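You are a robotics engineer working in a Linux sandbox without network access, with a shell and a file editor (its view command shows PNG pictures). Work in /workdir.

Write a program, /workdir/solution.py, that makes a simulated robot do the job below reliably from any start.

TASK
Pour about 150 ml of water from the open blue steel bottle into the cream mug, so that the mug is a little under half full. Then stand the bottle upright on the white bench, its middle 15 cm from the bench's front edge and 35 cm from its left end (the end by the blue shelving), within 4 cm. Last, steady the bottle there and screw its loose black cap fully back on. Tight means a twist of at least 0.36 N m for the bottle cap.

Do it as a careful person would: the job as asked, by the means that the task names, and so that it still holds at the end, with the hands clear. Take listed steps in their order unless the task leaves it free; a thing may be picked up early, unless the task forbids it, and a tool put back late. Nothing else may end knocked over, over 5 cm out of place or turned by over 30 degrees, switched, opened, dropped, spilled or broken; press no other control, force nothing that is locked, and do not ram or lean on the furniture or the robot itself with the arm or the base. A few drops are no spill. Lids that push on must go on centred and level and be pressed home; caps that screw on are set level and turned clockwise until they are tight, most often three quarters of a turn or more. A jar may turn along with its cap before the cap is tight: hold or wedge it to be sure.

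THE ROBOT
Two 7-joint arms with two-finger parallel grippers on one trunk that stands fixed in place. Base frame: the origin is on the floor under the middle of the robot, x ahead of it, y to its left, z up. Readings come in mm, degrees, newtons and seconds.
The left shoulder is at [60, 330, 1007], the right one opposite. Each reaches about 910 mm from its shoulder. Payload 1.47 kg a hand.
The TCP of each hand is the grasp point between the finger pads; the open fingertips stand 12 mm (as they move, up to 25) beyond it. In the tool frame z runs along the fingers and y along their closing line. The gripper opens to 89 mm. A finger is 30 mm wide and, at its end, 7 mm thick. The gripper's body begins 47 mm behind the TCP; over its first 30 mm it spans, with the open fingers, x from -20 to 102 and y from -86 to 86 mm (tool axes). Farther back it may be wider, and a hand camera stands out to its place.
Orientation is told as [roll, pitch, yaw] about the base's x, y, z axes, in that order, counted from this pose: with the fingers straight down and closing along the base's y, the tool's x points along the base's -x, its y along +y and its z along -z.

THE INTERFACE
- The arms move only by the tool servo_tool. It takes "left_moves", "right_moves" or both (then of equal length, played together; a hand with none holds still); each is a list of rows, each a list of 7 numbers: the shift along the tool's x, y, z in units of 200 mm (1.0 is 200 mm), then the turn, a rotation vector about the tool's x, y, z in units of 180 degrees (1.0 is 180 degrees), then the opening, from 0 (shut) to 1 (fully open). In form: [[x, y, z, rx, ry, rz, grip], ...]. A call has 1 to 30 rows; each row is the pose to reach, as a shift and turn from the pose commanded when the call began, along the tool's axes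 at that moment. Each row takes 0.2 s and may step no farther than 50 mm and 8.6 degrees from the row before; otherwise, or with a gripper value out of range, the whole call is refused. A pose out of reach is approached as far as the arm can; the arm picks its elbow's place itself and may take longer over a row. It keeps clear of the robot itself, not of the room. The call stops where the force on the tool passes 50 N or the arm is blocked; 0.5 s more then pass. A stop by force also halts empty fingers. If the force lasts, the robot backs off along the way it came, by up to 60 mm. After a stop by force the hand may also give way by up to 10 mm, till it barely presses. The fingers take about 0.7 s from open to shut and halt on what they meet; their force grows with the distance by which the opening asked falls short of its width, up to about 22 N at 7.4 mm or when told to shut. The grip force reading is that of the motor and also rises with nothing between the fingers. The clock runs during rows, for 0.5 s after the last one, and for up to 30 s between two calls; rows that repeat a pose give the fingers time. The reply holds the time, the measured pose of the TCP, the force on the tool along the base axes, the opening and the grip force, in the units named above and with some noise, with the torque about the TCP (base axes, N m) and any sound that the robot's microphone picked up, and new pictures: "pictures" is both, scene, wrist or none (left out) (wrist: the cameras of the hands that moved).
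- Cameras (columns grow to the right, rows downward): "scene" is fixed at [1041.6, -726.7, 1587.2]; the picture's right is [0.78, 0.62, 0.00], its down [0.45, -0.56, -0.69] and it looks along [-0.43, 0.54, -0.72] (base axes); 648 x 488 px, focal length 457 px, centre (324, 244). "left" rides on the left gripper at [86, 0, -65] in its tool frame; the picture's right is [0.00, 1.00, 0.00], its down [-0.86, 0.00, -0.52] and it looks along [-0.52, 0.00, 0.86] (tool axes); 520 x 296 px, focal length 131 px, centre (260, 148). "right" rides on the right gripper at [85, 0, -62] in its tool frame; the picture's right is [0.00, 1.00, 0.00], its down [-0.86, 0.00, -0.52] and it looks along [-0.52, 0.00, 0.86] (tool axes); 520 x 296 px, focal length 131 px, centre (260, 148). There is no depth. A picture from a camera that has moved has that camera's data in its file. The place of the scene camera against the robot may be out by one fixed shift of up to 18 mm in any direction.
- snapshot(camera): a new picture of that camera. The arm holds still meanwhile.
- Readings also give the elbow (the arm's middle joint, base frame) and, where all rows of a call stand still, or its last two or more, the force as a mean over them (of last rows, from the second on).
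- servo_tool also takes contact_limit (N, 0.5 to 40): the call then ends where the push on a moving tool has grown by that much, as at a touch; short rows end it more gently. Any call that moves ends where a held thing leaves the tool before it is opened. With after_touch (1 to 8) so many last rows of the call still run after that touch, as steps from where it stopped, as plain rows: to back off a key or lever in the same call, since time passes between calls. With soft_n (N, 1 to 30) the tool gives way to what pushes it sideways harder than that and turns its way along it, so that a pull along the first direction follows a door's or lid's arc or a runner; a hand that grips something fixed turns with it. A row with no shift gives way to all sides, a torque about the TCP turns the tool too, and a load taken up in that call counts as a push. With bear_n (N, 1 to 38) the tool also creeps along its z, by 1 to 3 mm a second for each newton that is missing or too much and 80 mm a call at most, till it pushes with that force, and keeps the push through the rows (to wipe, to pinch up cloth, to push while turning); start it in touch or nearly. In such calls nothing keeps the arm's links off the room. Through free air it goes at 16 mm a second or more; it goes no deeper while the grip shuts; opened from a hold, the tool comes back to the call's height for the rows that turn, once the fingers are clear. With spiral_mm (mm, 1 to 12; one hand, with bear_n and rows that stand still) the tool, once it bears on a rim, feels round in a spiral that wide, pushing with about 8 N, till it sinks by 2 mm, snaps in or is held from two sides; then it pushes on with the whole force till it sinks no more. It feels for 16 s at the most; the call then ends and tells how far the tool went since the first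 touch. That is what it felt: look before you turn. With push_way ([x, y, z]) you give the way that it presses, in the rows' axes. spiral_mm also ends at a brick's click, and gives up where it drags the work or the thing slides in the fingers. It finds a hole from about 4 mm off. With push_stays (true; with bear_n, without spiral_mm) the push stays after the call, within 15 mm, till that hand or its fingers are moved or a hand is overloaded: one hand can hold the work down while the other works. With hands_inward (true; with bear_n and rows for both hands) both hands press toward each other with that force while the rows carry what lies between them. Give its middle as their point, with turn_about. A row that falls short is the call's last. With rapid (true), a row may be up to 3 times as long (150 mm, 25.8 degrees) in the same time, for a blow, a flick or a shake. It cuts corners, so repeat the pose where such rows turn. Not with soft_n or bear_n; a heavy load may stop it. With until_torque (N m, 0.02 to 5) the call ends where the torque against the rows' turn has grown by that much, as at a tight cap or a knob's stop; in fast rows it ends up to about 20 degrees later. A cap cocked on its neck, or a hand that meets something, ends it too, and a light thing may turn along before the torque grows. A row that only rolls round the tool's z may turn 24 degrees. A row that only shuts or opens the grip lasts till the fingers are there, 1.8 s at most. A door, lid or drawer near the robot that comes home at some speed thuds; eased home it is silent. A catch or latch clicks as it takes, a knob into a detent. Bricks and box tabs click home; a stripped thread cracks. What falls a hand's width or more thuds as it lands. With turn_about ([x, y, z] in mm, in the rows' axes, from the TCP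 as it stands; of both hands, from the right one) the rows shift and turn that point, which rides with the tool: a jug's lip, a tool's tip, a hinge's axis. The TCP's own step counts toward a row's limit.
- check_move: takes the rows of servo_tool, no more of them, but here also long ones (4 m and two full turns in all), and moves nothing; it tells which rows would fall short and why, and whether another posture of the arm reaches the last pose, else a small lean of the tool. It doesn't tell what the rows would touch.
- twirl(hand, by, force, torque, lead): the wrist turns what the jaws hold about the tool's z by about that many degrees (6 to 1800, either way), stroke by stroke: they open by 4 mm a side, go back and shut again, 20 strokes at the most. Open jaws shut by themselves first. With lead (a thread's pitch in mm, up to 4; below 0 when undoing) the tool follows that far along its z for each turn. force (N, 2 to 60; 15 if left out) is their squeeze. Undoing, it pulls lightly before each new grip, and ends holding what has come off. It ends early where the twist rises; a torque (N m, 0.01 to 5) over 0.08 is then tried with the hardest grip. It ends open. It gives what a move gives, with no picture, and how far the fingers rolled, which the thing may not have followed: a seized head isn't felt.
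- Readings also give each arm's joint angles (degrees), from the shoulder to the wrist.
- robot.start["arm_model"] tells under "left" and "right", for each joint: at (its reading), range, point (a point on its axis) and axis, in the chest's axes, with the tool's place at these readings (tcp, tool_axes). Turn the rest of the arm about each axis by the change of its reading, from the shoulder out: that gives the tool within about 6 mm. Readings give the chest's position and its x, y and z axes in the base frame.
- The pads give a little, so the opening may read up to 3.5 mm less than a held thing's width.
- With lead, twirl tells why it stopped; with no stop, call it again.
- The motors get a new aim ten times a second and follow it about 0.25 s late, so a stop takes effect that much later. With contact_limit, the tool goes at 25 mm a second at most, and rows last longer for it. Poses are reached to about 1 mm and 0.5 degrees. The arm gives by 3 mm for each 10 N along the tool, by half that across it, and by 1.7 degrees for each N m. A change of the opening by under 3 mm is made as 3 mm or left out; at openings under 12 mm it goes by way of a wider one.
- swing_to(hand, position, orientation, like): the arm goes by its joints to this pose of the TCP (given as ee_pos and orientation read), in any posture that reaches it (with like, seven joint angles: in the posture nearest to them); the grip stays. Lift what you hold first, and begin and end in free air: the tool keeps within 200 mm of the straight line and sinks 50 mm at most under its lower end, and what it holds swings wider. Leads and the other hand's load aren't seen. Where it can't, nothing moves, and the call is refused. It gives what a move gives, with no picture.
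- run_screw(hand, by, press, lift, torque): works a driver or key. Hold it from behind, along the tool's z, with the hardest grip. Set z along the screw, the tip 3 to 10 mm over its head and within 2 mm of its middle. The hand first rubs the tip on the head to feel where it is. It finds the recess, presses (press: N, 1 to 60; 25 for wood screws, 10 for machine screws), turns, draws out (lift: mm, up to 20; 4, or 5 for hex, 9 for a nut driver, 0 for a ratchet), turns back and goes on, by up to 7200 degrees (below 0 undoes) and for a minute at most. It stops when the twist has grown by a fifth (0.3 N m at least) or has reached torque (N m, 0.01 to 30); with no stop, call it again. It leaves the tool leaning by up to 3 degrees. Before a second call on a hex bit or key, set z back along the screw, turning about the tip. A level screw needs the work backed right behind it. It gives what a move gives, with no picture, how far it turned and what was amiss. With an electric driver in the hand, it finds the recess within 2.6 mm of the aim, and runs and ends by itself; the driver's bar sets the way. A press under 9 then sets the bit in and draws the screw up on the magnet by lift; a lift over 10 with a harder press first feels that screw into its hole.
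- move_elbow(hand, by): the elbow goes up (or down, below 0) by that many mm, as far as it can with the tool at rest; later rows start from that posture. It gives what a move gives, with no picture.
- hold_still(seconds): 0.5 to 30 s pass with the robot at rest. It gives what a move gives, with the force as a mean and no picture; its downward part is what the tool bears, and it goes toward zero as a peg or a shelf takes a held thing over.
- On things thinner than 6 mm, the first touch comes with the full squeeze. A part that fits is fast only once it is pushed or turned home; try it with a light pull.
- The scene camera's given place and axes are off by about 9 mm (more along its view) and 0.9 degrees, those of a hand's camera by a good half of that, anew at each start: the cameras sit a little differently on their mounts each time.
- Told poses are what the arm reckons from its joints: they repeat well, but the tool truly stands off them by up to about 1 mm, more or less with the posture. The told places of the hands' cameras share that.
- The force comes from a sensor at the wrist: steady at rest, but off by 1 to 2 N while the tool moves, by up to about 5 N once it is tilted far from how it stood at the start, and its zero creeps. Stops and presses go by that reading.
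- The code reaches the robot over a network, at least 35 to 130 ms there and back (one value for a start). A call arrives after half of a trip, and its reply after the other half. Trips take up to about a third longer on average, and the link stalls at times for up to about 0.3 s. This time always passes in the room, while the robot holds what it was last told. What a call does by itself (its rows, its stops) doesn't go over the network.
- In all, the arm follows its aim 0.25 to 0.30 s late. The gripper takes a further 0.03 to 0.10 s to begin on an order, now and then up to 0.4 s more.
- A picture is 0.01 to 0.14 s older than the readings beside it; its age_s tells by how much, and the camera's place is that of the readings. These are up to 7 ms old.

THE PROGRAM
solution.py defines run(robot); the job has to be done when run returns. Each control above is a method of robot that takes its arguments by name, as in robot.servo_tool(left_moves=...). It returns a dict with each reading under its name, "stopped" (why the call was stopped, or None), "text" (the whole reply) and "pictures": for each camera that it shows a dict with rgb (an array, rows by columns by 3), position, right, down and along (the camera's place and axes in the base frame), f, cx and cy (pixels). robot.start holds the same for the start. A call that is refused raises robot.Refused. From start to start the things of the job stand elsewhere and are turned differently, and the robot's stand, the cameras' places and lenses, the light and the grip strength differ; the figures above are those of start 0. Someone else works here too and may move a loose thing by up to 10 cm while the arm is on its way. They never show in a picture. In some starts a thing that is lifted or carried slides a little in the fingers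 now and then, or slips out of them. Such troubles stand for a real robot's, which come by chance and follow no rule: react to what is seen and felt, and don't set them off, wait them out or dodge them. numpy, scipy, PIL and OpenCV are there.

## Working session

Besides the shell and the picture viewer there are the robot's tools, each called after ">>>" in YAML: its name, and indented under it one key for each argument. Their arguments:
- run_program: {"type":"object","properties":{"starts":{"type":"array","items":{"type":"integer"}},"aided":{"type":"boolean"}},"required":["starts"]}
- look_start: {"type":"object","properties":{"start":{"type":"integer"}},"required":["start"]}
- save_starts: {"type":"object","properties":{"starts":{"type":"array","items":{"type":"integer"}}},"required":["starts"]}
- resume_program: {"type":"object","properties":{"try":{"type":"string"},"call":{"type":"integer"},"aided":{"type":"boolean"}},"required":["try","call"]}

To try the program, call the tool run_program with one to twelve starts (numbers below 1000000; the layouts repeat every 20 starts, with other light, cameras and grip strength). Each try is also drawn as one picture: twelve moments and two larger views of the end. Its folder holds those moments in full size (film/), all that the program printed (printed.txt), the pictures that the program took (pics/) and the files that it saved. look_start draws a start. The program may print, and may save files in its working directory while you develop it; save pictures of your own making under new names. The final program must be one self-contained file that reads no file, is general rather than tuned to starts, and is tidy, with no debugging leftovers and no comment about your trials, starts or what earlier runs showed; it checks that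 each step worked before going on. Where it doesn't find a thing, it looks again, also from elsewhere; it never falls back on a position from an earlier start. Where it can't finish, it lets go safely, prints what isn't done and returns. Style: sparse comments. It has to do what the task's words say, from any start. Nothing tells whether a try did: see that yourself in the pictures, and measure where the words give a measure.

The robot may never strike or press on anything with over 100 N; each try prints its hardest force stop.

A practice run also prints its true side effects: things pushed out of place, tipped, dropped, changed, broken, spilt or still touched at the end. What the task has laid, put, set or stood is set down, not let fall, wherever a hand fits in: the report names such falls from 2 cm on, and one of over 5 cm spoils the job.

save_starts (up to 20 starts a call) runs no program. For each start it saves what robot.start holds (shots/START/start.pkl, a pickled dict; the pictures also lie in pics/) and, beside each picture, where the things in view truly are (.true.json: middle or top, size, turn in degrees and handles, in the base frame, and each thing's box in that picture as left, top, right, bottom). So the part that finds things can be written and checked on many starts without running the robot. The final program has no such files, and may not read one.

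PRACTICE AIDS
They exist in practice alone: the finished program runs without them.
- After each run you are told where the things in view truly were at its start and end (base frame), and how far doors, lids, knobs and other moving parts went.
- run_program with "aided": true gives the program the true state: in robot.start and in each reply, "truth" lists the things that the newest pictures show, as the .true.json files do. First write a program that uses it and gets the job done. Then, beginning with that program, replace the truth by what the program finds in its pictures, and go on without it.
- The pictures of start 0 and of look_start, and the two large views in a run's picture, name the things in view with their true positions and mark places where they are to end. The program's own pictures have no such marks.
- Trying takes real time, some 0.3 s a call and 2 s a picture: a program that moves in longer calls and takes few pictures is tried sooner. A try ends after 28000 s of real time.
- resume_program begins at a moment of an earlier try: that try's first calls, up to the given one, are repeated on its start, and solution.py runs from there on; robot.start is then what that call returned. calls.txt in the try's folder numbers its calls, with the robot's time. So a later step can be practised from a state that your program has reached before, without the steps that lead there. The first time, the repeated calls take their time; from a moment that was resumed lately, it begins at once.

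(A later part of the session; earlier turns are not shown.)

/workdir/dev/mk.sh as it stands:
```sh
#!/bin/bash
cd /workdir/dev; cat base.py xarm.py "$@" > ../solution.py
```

View /tmp/v.png

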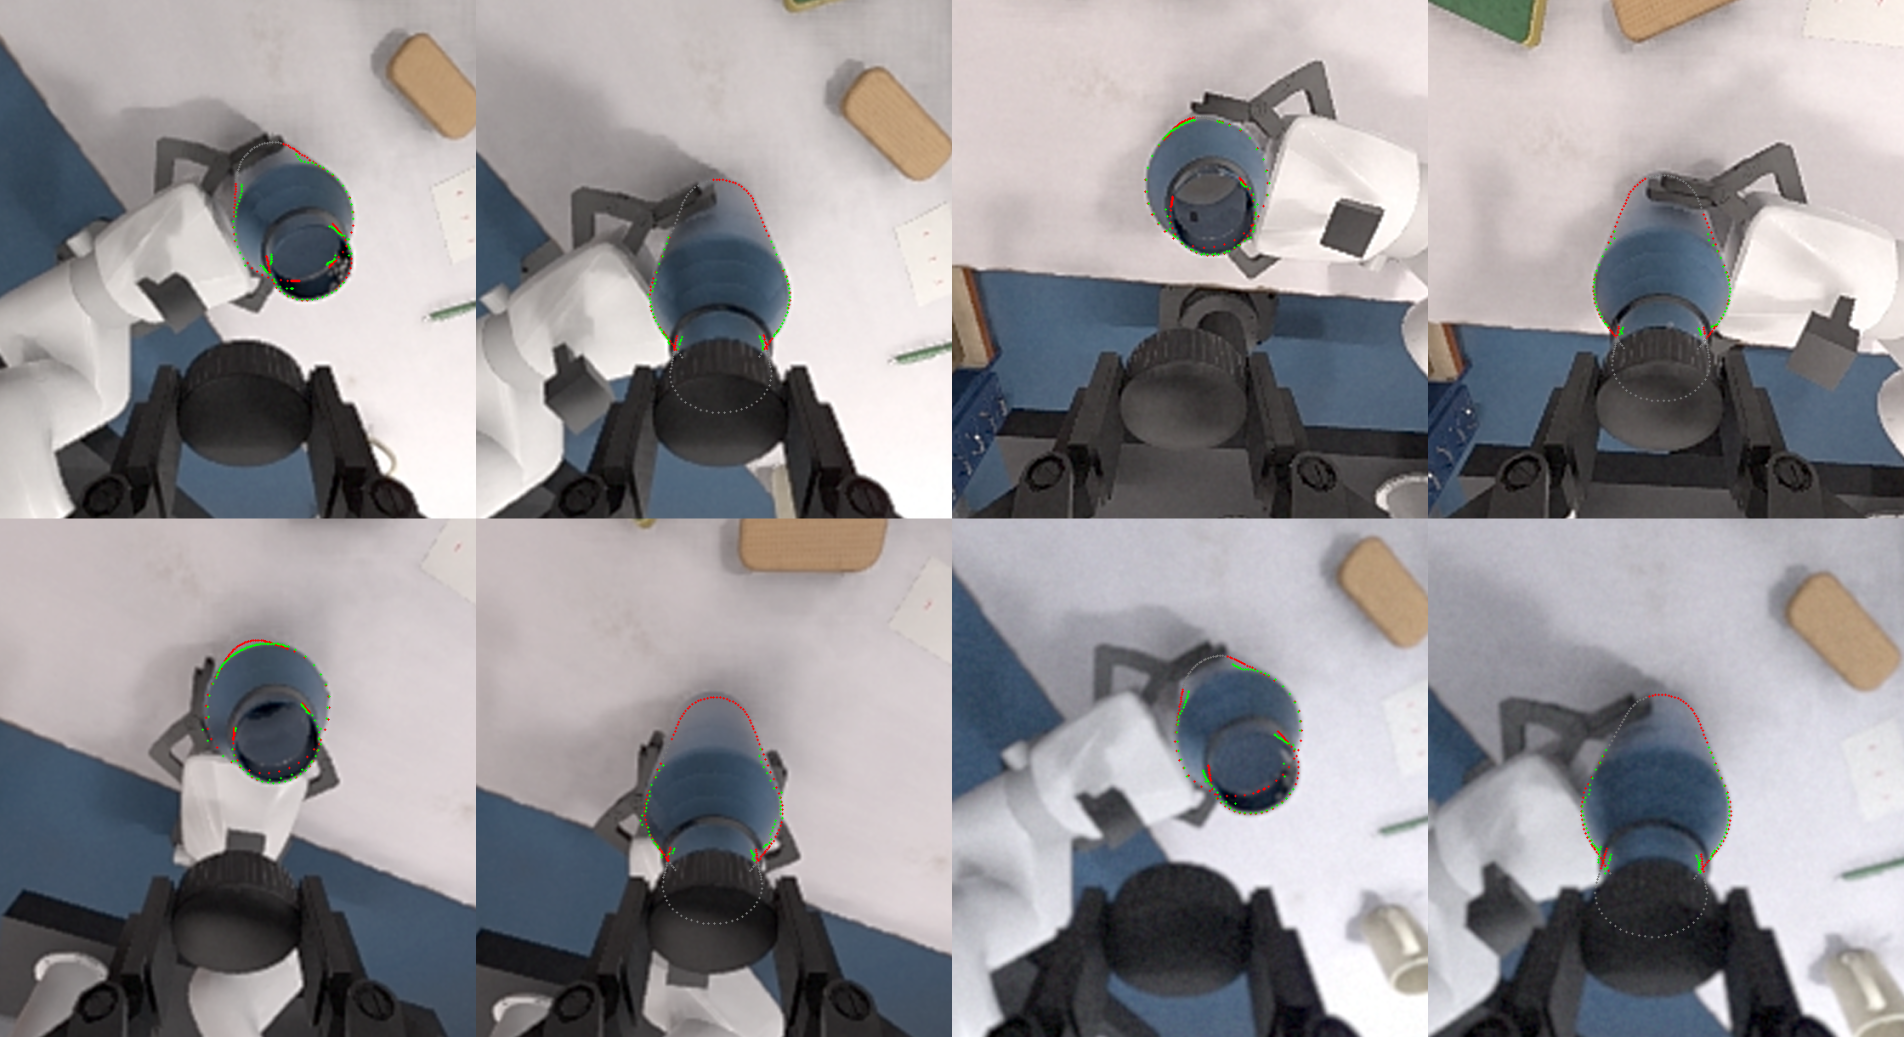

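```bash
cd /workdir; ls; ls src dev; cat src/mk.sh src/mkx.sh; wc -l src/*.py; cat src/a_geom.py
```

```text
dev
pics
runs
shots
solution.py
src
start0
dev:
base.py
c1.py
c2.py
c3.py
dbg.py
e1.py
e2.py
e3.py
e4.py
e5.py
e6.py
e7.py
e8.py
fake.py
fk.sh
lay.py
logs.py
mk.sh
p1.py
p10.py
p11.py
p12.py
p13.py
p2.py
p3.py
p4.py
p5.py
p6.py
p7.py
p8.py
p9.py
pl1.py
pl2.py
see.py
t1.py
t2.py
t3.py
t4.py
t5.py
v1.py
v2.py
v3.py
v4.py
v5.py
v6.py
x1.py
xarm.py

src:
a_geom.py
b_plan.py
c_arm.py
d_water.py
e_see.py
e_truth.py
f_job.py
mk.sh
mkx.sh
z_dev.py
#!/bin/bash
cd /workdir/src; cat a_geom.py b_plan.py c_arm.py d_water.py e_truth.py f_job.py z_dev.py > ../solution.py
#!/bin/bash
# experiment build: parts + embedded arm model + experiment file
cd /workdir/src
python3 - "$@" <<'P'
import sys,pickle
m=pickle.load(open('/workdir/shots/0/start.pkl','rb'))['arm_model']
s=open('/workdir/solution.py').read() if 0 else ''.join(open(f).read() for f in sys.argv[1:-1])
s+=f"\nMODEL={m!r}\n"+open(sys.argv[-1]).read()
open('/workdir/solution.py','w').write(s)
P
  207 src/a_geom.py
  146 src/b_plan.py
  107 src/c_arm.py
   73 src/d_water.py
  315 src/e_see.py
   45 src/e_truth.py
  457 src/f_job.py
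   12 src/z_dev.py
 1362 total
"""Pour 150 ml from the bottle into the mug, stand the bottle on its spot and screw its cap on.

Lengths are in mm, angles in degrees, volumes in ml, positions in the robot's base frame.
"""
import contextlib
import itertools
import math
import warnings

import cv2
import numpy as np
from scipy.optimize import least_squares
from scipy.spatial.transform import Rotation

POUR_ML = 150.0
SPOT = (150.0, 350.0)           # from the bench's front edge and from its left end
BENCH_Z = 760.0
BOTTLE_R, BOTTLE_H, LIP_R = 38.0, 213.0, 18.5
MUG_R, MUG_H, HANDLE_R = 39.0, 95.0, 78.0
CAP_R, CAP_H = 23.0, 18.0
FULL_GAP = 89.0
HOVER_Z = 1100.0
CARRY_LOW, CARRY_HIGH = 35.0, 130.0

HANDS = ("left", "right")
X, Y, UP = np.eye(3)
FINGERS_DOWN = np.diag([-1.0, 1.0, -1.0])


class Setback(Exception):
    """A step did not work out."""


# ---------------------------------------------------------------- geometry

def rotvec(v):
    return Rotation.from_rotvec(v).as_matrix()


def logrot(R):
    return Rotation.from_matrix(R).as_rotvec()


def turn(axis, deg):
    return rotvec(np.radians(deg)[..., None] * axis)


def unit(v):
    return v / np.linalg.norm(v, axis=-1, keepdims=True)


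def apply(R, v):
    return (R @ np.asarray(v, float)[..., None])[..., 0]


def heading(deg):
    return apply(turn(UP, deg), X)


def bearing(v):
    return np.degrees(np.arctan2(v[..., 1], v[..., 0]))


def wrap(deg):
    return (deg + 180.0) % 360.0 - 180.0


def at_height(p, z):
    p = np.array(p, float)
    p[..., 2] = z
    return p


def apart(a, b):
    return float(np.hypot(a[0] - b[0], a[1] - b[1]))


def ring(radius, z, count):
    return radius * heading(np.arange(count) * 360.0 / count) + z * UP


def from_rpy(rpy):
    return Rotation.from_euler("xyz", rpy, degrees=True).as_matrix() @ FINGERS_DOWN


def to_rpy(R):
    with warnings.catch_warnings():
        warnings.simplefilter("ignore")
        return Rotation.from_matrix(R @ FINGERS_DOWN).as_euler("xyz", degrees=True).tolist()


def tool_axes(yaw, dip=90.0):
    """Fingers pointing along the heading yaw and dip degrees below the level."""
    return turn(UP, yaw) @ turn(Y, dip - 90.0) @ FINGERS_DOWN


class Kinematics:
    """One arm's joints; works on many postures at once."""

    def __init__(self, model, chest):
        self.at = np.array(model["at"], float)
        self.axis = unit(np.array(model["axis"], float))
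        self.point = np.array(model["point"], float) + chest
        self.low, self.high = np.array(model["range"], float).T
        self.tcp = np.array(model["tcp"], float) + chest
        self.axes = Rotation.from_matrix(np.array(model["tool_axes"], float).T).as_matrix()
        self.cross = np.cross(np.eye(3), self.axis[:, None])

    def forward(self, q):
        d = np.radians(q - self.at)[..., None, None]
        steps = np.eye(3) + np.sin(d) * self.cross + (1 - np.cos(d)) * (self.cross @ self.cross)
        R, t = np.eye(3), np.zeros((len(q), 3))
        joints, axes = np.empty((2, len(q), 7, 3))
        for i in range(7):
            joints[:, i] = R @ self.point[i] + t
            axes[:, i] = R @ self.axis[i]
            R = R @ steps[:, i]
            t = joints[:, i] - R @ self.point[i]
        return R @ self.tcp + t, R @ self.axes, joints, axes

    def solve(self, q, p, R, rounds):
        """Least joint motion toward the poses, as the robot does it; also what is left to go."""
        for i in range(rounds + 1):
            tp, tR, joints, axes = self.forward(q)
            error = np.c_[(p - tp) / 300, logrot(R @ tR.swapaxes(1, 2))]
            size = np.linalg.norm(error, axis=1)
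            if i == rounds:
                return q, size * 300
            J = np.concatenate([np.cross(axes, tp[:, None] - joints) / 300, axes], axis=2)
            error *= np.minimum(1, 0.5 / (size + 1e-9))[:, None]
            gram = J.swapaxes(1, 2) @ J + 1e-3 * np.eye(6)
            q = q + np.degrees(J @ np.linalg.solve(gram, error[..., None]))[..., 0]

    def links(self, q):
        """The tool's pose, and balls (x, y, z, radius) that cover the arm: upper arm, elbow, wrist and the rest."""
        p, R, joints, axes = self.forward(q)
        shoulder, elbow, wrist, back = joints[:, 1], joints[:, 3], joints[:, 5], joints[:, 6]
        along = unit(p - back)
        forearm = axes[:, 4] * np.sum((elbow - wrist) * axes[:, 4], axis=1)[:, None]
        balls = [((shoulder + elbow) / 2, 70), (elbow, 72), (wrist, 60), (back - 95 * along, 56),
                 (back - 45 * along, 50), (back + 5 * along, 44)]
        balls += [(wrist + share * forearm, 58) for share in (0.2, 0.4, 0.6, 0.8)]
        return p, R, np.stack([np.c_[c, np.full(len(q), r)] for c, r in balls], axis=1)


def hand_balls(gap):
    """Balls that cover the gripper and its camera, in the tool frame; the fingers come first."""
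    tip = 12 + 0.25 * (FULL_GAP - gap)
    sides = [(8, gap / 2 + 4, tip - 8, 8), (-8, gap / 2 + 4, tip - 8, 8), (0, gap / 2 + 7, -14, 16),
             (0, gap / 2 + 14, -38, 18), (0, gap / 4 + 43, -62, 22), (0, 30, -95, 38)]
    middle = [(86, 0, -65, 19), (62, 0, -85, 24), (70, 0, -110, 24), (-52, 0, -95, 26), (0, 0, -125, 44)]
    return np.array([(x, s * y, z, r) for x, y, z, r in sides for s in (1, -1)] + middle, float)


def carried(balls, p, R):
    centres = balls[:, :3] @ R.swapaxes(-1, -2) + p[..., None, :]
    return np.concatenate([centres, np.broadcast_to(balls[:, 3:], centres.shape[:-1] + (1,))], axis=-1)


class Bench:
    """The bench's frame: u runs in from the front edge, v along it from the left end."""

    def __init__(self, corner, yaw):
        self.corner, self.yaw = at_height(corner, BENCH_Z), yaw
        self.u, self.v = heading(yaw), heading(yaw - 90.0)

    def point(self, u, v):
        return self.corner + np.multiply.outer(u, self.u) + np.multiply.outer(v, self.v)

    def coords(self, p):
        return (p - self.corner) @ self.u, (p - self.corner) @ self.v


class Room:
    """What a motion must keep clear of. Behind the bench's free front strip, clutter is assumed."""
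    CLUTTER = ((255, 150, 40), (360, 0, 70), (285, 660, 160), (500, 0, 450), (0, 1280, 300))
    ROBOT = (((60, 330), 65, 300), ((60, -330), 65, 300), ((-40, 0), 45, 900))

    def __init__(self, bench, posts, balls):
        self.bench, self.posts, self.balls = bench, [*posts, *self.ROBOT], balls

    def clearance(self, balls):
        c, radius = balls[..., :3], balls[..., 3]
        x, y, z = c[..., 0], c[..., 1], c[..., 2] - BENCH_Z

        def gap(*beyond):
            return np.sqrt(sum(np.maximum(b, 0) ** 2 for b in beyond))

        gaps = [gap(x - 165, np.abs(y) - 455, z + 15), gap(x + 250)]
        gaps += [gap(np.hypot(x - p[0], y - p[1]) - r, z - height) for p, r, height in self.posts]
        if self.bench is None:
            gaps.append(gap(z - BOTTLE_H))
        else:
            u, v = self.bench.coords(c)
            gaps += [gap(-u, -v, z), gap(v + 330)]
            gaps += [gap(u0 - u, v0 - v, z - height) for u0, v0, height in self.CLUTTER]
        others = c @ (-2 * self.balls[:, :3].T) + np.sum(self.balls[:, :3] ** 2, axis=1)
        others = np.sqrt((others + np.sum(c * c, axis=-1, keepdims=True)).clip(0)) - self.balls[:, 3]
        return (np.minimum(np.min(gaps, axis=0), others.min(axis=-1)) - radius).min(axis=-1)


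def posts_of(name, p):
    """A thing as upright cylinders: place, radius, height."""
    shapes = {"bottle": ((BOTTLE_R, 175), (22, BOTTLE_H + 6)), "cap": ((CAP_R, CAP_H),),
              "mug": ((MUG_R, MUG_H), (HANDLE_R, MUG_H - 10))}
    return [(p, r, height) for r, height in shapes[name]]
```

```bash
cd /workdir; cat src/b_plan.py src/c_arm.py src/d_water.py
```

```text
# ---------------------------------------------------------------- planning

def shortfall(value, good, least):
    """A cost that is 0 from good on, grows to 1 at least and is endless below that."""
    return np.where(value < least, np.inf, np.clip((good - value) / (good - least), 0, 1) ** 2)


class Routes:
    """Many possible motions of one arm, played through together, each with its cost, choices and named poses."""

    def __init__(self, kin, q, cost=None, notes=None):
        self.kin, self.q = kin, np.atleast_2d(q)
        self.cost = np.zeros(len(self.q)) if cost is None else cost
        self.notes = notes or {}

    def __getitem__(self, key):
        return self.notes[key]

    def pose(self, name):
        return self[name + " place"], self[name + " axes"]

    def pick(self, index):
        return Routes(self.kin, self.q[index], self.cost[index], {k: v[index] for k, v in self.notes.items()})

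    def best(self, count=None):
        order = np.argsort(self.cost)[:count]
        order = order[np.isfinite(self.cost[order])]
        if not len(order):
            raise Setback("there is no safe way for the arm")
        return self.pick(order)

    def choice(self):
        """The cheapest route alone."""
        routes = self.best(1)
        routes.cost, routes.notes = routes.cost[0], {k: v[0] for k, v in routes.notes.items()}
        return routes

    def branch(self, **options):
        combos = np.array(list(itertools.product(*options.values())), float)
        routes = self.pick(np.repeat(np.arange(len(self.q)), len(combos)))
        routes.notes.update(zip(options, np.tile(combos, (len(self.q), 1)).T))
        return routes

    def mark(self, name, p, R):
        count = len(self.q)
        self.notes[name + " place"] = np.broadcast_to(p, (count, 3))
        self.notes[name + " axes"] = np.broadcast_to(R, (count, 3, 3))

    def strain(self, q, room, load):
        p, R, links = self.kin.links(q)
        margin = np.minimum(q - self.kin.low, self.kin.high - q).min(axis=1)
        span = np.linalg.norm(links[:, 2, :3] - self.kin.point[1], axis=1)
        folded = np.linalg.norm(p - 60 * R[..., 2] - links[:, 0, :3], axis=1)
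        return (shortfall(margin, 25, 4) + shortfall(650 - span, 25, 2) + shortfall(folded, 240, 180)
                + shortfall(room.clearance(links[:, 1:]), 40, 8)
                + shortfall(room.clearance(carried(load, p, R)), 18, 1))

    def move(self, name, p, R, room, load, steps):
        """A straight move of the tool."""
        self.mark(name, p, R)
        p0, R0, _, _ = self.kin.forward(self.q)
        spin = logrot(R @ R0.swapaxes(1, 2))
        shares = np.arange(1, steps + 1) / steps
        return self.follow([(p0 + s * (p - p0), rotvec(s * spin) @ R0) for s in shares], room, load)

    def follow(self, poses, room, load):
        worst = np.zeros(len(self.q))
        for p, R in poses:
            q, missed = self.kin.solve(self.q, p, R, 3)
            jump = np.abs(q - self.q).max(axis=1)
            cost = self.strain(q, room, load) + shortfall(50 - jump, 25, 0) + np.where(missed > 2, np.inf, 0)
            self.q, worst = q, np.maximum(worst, cost)
            self.cost = self.cost + jump / 1000
        self.cost = self.cost + worst
        return self.best()

    def enter(self, p, R, room, load):
        """A swing by the joints to the pose, into each kind of posture that reaches it."""
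        self.mark("entry", p, R)
        routes = self.branch(upper=(-50, 0, 50), fore=(-150, -90, -30, 0, 30, 90, 150))
        p, R = routes.pose("entry")
        kin, start = self.kin, routes.q
        aim = bearing(p - 200 * R[..., 2] - kin.point[0]) * np.sign(kin.axis[0, 2])
        seed = np.zeros_like(start) + (0, 15, 0, 75, 0, 55, 0)
        seed[:, 0], seed[:, 2], seed[:, 4] = aim - 0.7 * routes["upper"], routes["upper"], routes["fore"]
        seed = np.where(((routes["upper"] == 0) & (routes["fore"] == 0))[:, None], start, seed)
        _, tR, _, axes = kin.forward(seed)
        roll = np.sum(np.cross(tR[..., 1], R[..., 1]) * axes[:, 6], axis=1)
        seed[:, 6] += np.degrees(np.arctan2(roll, np.sum(tR[..., 1] * R[..., 1], axis=1)))
        q, missed = kin.solve(seed, p, R, 16)
        routes.q = routes.notes["posture"] = wrap(q)
        routes.cost = routes.cost + np.where(missed > 1, np.inf, routes.strain(routes.q, room, load))
        routes.notes["start"] = start
        routes = routes.best()
        start, sweep = routes["start"], routes.q - routes["start"]
        free = []
        for share in np.arange(10) / 10:
            tp, tR, links = kin.links(start + share * sweep)
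            free.append(room.clearance(np.concatenate([links[:, 1:], carried(load, tp, tR)], axis=1)))
        least = np.minimum(25, free[0] - 3)
        routes.cost += shortfall(np.min(free, axis=0), least + 45, least) + np.abs(sweep).max(axis=1) / 600
        routes.cost += shortfall(180 - np.abs(routes.q[:, 2]), 100, 0)
        return routes.best()


class Hold:
    """How the bottle sits in a hand that grips it from the side, camera up: foot and axis in the tool frame."""

    def __init__(self, foot, axis=X):
        self.foot, self.axis = np.array(foot, float), axis
        side = unit(np.cross(Y, axis))
        self.frame = np.column_stack([side, np.cross(axis, side), axis])
        body = [(0, 0, z, r) for z, r in ((40, 38), (70, 38), (100, 38), (140, 38), (170, 30), (200, 23))]
        body = np.vstack([np.c_[ring(BOTTLE_R - 8, 8, 10), np.full(10, 9.0)], body])
        self.balls = np.vstack([hand_balls(2 * BOTTLE_R), carried(body, self.foot, self.frame)])

    def upright(self, place, yaw):
        """The tool's pose that has the bottle upright with its foot at place."""
        level = self.frame.T
        R = turn(UP, yaw - bearing(level[:, 2])) @ level
        return place - apply(R, self.foot), R

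    def pouring(self, side):
        """Tilts and tool poses of a roll about the fingers' axis, for yaw 0 and a mug at the origin.

        The lip comes to just short of the mug's middle, as low as hand and bottle allow.
        """
        rolls = np.arange(0.0, 125.0)
        R = self.upright(np.zeros(3), 0.0)[1] @ turn(UP, side * rolls)
        axis = R @ self.axis
        tilts = np.degrees(np.arccos(np.clip(axis[:, 2], -1, 1)))
        toward = unit(at_height(np.vstack([axis[1:2], axis[1:]]), 0))
        downhill = toward * axis[:, 2:] - UP * np.sin(np.radians(tilts))[:, None]
        lip = R @ self.foot + BOTTLE_H * axis + LIP_R * downhill
        p = -np.interp(tilts, (0, 50), (120, 12))[:, None] * toward - lip + (MUG_H + 25) * UP
        balls = carried(self.balls, p, R)
        rise = (CARRY_LOW + balls[..., 3] - balls[..., 2]).max(axis=1).clip(0)
        for _, radius, height in posts_of("mug", None):
            beside = np.maximum(np.hypot(balls[..., 0], balls[..., 1]) - radius, 0)
            reach = (balls[..., 3] + 15) ** 2 - beside ** 2
            need = np.where(reach > 0, height + np.sqrt(reach.clip(0)) - balls[..., 2], 0)
            rise = np.maximum(rise, need.max(axis=1))
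        z = (p[:, 2] + rise - 2.0 * np.abs(rolls[:, None] - rolls)).max(axis=1)
        return tilts, at_height(p, z), R


# ---------------------------------------------------------------- the arms

class Link:
    """The robot, and its newest readings."""

    def __init__(self, robot):
        self.robot, self.last = robot, robot.start

    def call(self, name, **arguments):
        try:
            reply = getattr(self.robot, name)(**arguments)
        except self.robot.Refused as refusal:
            raise Setback(f"{name} was refused: {refusal}") from None
        self.last = {**self.last, **reply}
        trace(name, arguments, reply)
        return reply


class Arm:
    def __init__(self, link, hand):
        self.link, self.hand, self.opening = link, hand, 1.0
        start = link.robot.start
        self.kin = Kinematics(start["arm_model"][hand], np.array(start["chest position"], float))
        self.shoulder = self.kin.point[0]
        self.home = self.shoulder + (300, 120 * np.sign(self.shoulder[1]), 170)

    def reading(self, name):
        return np.array(self.link.last[f"{self.hand}_{name}"], float)

    @property
    def p(self):
        return self.reading("ee_pos")

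    @property
    def R(self):
        return from_rpy(self.reading("orientation"))

    @property
    def gap(self):
        return float(self.reading("finger_gap"))

    def routes(self):
        return Routes(self.kin, self.reading("joint angles"))

    def balls(self, q=None):
        p, R, links = self.kin.links((self.reading("joint angles") if q is None else q)[None])
        return np.vstack([links[0], carried(hand_balls(self.gap), p[0], R[0])])

    def servo(self, poses, **options):
        p0, R0 = self.p, self.R
        rows = [[*(R0.T @ (p - p0) / 200).tolist(), *(logrot(R0.T @ R) / np.pi).tolist(), self.opening]
                for p, R in poses]
        return self.link.call("servo_tool", **{self.hand + "_moves": rows}, **options)

    def follow(self, poses):
        for first in range(0, len(poses), 30):
            stopped = self.servo(poses[first:first + 30])["stopped"]
            if stopped:
                raise Setback(f"the {self.hand} arm was stopped: {stopped}")
        p, R = poses[-1]
        if np.linalg.norm(self.p - p) > 8 or np.linalg.norm(logrot(R.T @ self.R)) > 0.07:
            raise Setback(f"the {self.hand} arm fell short")

    def line(self, p, R, mm, deg):
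        """Rows along a straight way that start and end gently."""
        p0, R0 = self.p, self.R
        spin = logrot(R0.T @ R)
        count = math.ceil(1.3 * max(np.linalg.norm(p - p0) / mm, np.degrees(np.linalg.norm(spin)) / deg, 0.1))
        t = np.arange(1, count + 1) / count
        return [(p0 + s * (p - p0), R0 @ rotvec(s * spin)) for s in t - 0.3 * np.sin(2 * np.pi * t) / (2 * np.pi)]

    def move(self, p, R=None, mm=30.0, deg=6.0):
        self.follow(self.line(p, self.R if R is None else R, mm, deg))

    def touch(self, p, limit):
        """Go toward p till something is met; tells whether it was."""
        p0, R = self.p, self.R
        count = int(np.clip(np.linalg.norm(p - p0) / 2, 1, 30))
        poses = [(p0 + (p - p0) * (i + 1) / count, R) for i in range(count)]
        return bool(self.servo(poses, contact_limit=limit)["stopped"])

    def grip(self, opening):
        self.opening = opening
        self.servo([(self.p, self.R)] * 2)

    def swing(self, posture):
        """To a posture along the straight way in the joints, in short swings; a refused stage is left out."""
        start = self.reading("joint angles")
        count = math.ceil((np.abs(posture - start).max() - 4) / 40)
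        for stage in range(1, count + 1):
            q = start + (posture - start) * stage / count
            p, R, _, _ = self.kin.forward(q[None])
            try:
                reply = self.link.call("swing_to", hand=self.hand, position=p[0].tolist(),
                                       orientation=to_rpy(R[0]), like=q.tolist())
            except Setback:
                if stage == count:
                    raise
                continue
            if reply["stopped"]:
                raise Setback(f"the {self.hand} arm was stopped: {reply['stopped']}")

    def weigh(self, seconds=0.5):
        """The downward load on the tool in N, with the sensor's offset."""
        return -self.link.call("hold_still", seconds=seconds)[self.hand + "_mean force"][2]


# ---------------------------------------------------------------- the water

class Water:
    """How much has left the bottle, from weighings and from the flow that its shape allows at each tilt.

    Each hypothesis is a first fill and a flow factor. The force sensor's zero creeps, and its
    reading jumps a little with each move; a Kalman filter follows both under every hypothesis.
    """
    EMPTY_N, N_PER_ML = 1.6, 0.00981
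    FLOW = 0.35                  # ml/s at 1 mm of head over the lip
    CREEP, JUMP, NOISE = 0.015, 0.12, 0.025
    HEADS = np.arange(0.0, 36.0)

    def __init__(self, weight, time):
        fill, factor = np.meshgrid(np.arange(-150.0, 151.0, 2.0), np.linspace(-0.5, 0.5, 7))
        self.score = -0.5 * ((fill / 40) ** 2 + (factor / 0.25) ** 2).ravel()
        self.fill = (fill.ravel() + (weight - self.EMPTY_N) / self.N_PER_ML).clip(0)
        self.rate = self.FLOW * np.exp(factor.ravel())
        self.level, self.time = self.fill.copy(), time
        self.offsets = np.zeros((len(self.fill), 2))
        self.offsets[:, 0] = -self.N_PER_ML * self.level
        self.cov = np.diag([100.0, self.JUMP ** 2])

    @classmethod
    def holds(cls, tilt, heads):
        """The volume in the bottle when the water stands so many mm over its lip."""
        z = np.arange(4.0, BOTTLE_H, 2.0)
        radius = np.interp(z, (150, 188), (34.0, LIP_R))
        s, c = math.sin(math.radians(tilt)), math.cos(math.radians(tilt))
        x = np.clip((np.asarray(heads)[..., None] - LIP_R * s + (BOTTLE_H - z) * c) / s / radius, -1, 1)
        return np.sum(radius ** 2 * (np.pi / 2 + np.arcsin(x) + x * np.sqrt(1 - x * x)), axis=-1) / 500

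    def flow(self, tilt):
        return self.rate * np.interp(self.level, self.holds(tilt, self.HEADS), self.HEADS) ** 1.5

    def run(self, until, tilt, to_tilt=None):
        """Let the water run up to a time, at a steady or evenly changing tilt."""
        span = max(until - self.time, 0.0)
        count = max(1, math.ceil(span / 0.1))
        for share in (np.arange(count) + 0.5) / count:
            now = tilt if to_tilt is None else tilt + share * (to_tilt - tilt)
            self.level = (self.level - self.flow(max(now, 5.0)) * span / count).clip(0)
        self.time += span
        self.cov[0, 0] += self.CREEP ** 2 * span

    def moved(self):
        self.offsets[:, 1] = 0
        self.cov = np.diag([self.cov[0, 0], self.JUMP ** 2])

    def weighed(self, load):
        miss = load - self.N_PER_ML * self.level - self.offsets.sum(axis=1)
        spread = self.cov.sum() + self.NOISE ** 2
        gain = self.cov.sum(axis=1) / spread
        self.score -= 5 * np.log1p(miss ** 2 / spread / 9)
        self.offsets += miss[:, None] * gain
        self.cov -= np.outer(gain, gain) * spread

    def mean(self, values):
        return float(np.average(values, weights=np.exp(self.score - self.score.max())))

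    @property
    def poured(self):
        return self.mean(self.fill - self.level)

    def tilt_for(self, flow, caution):
        """The tilt that gives this flow, should there be caution deviations more water than thought."""
        level = self.mean(self.level)
        level += caution * math.sqrt(self.mean((self.level - level) ** 2))
        head = (flow / self.mean(self.rate)) ** (2 / 3)
        tilts = np.arange(116.0, 40.0, -2.0)
        return float(np.interp(level, [self.holds(t, head) for t in tilts], tilts))
```

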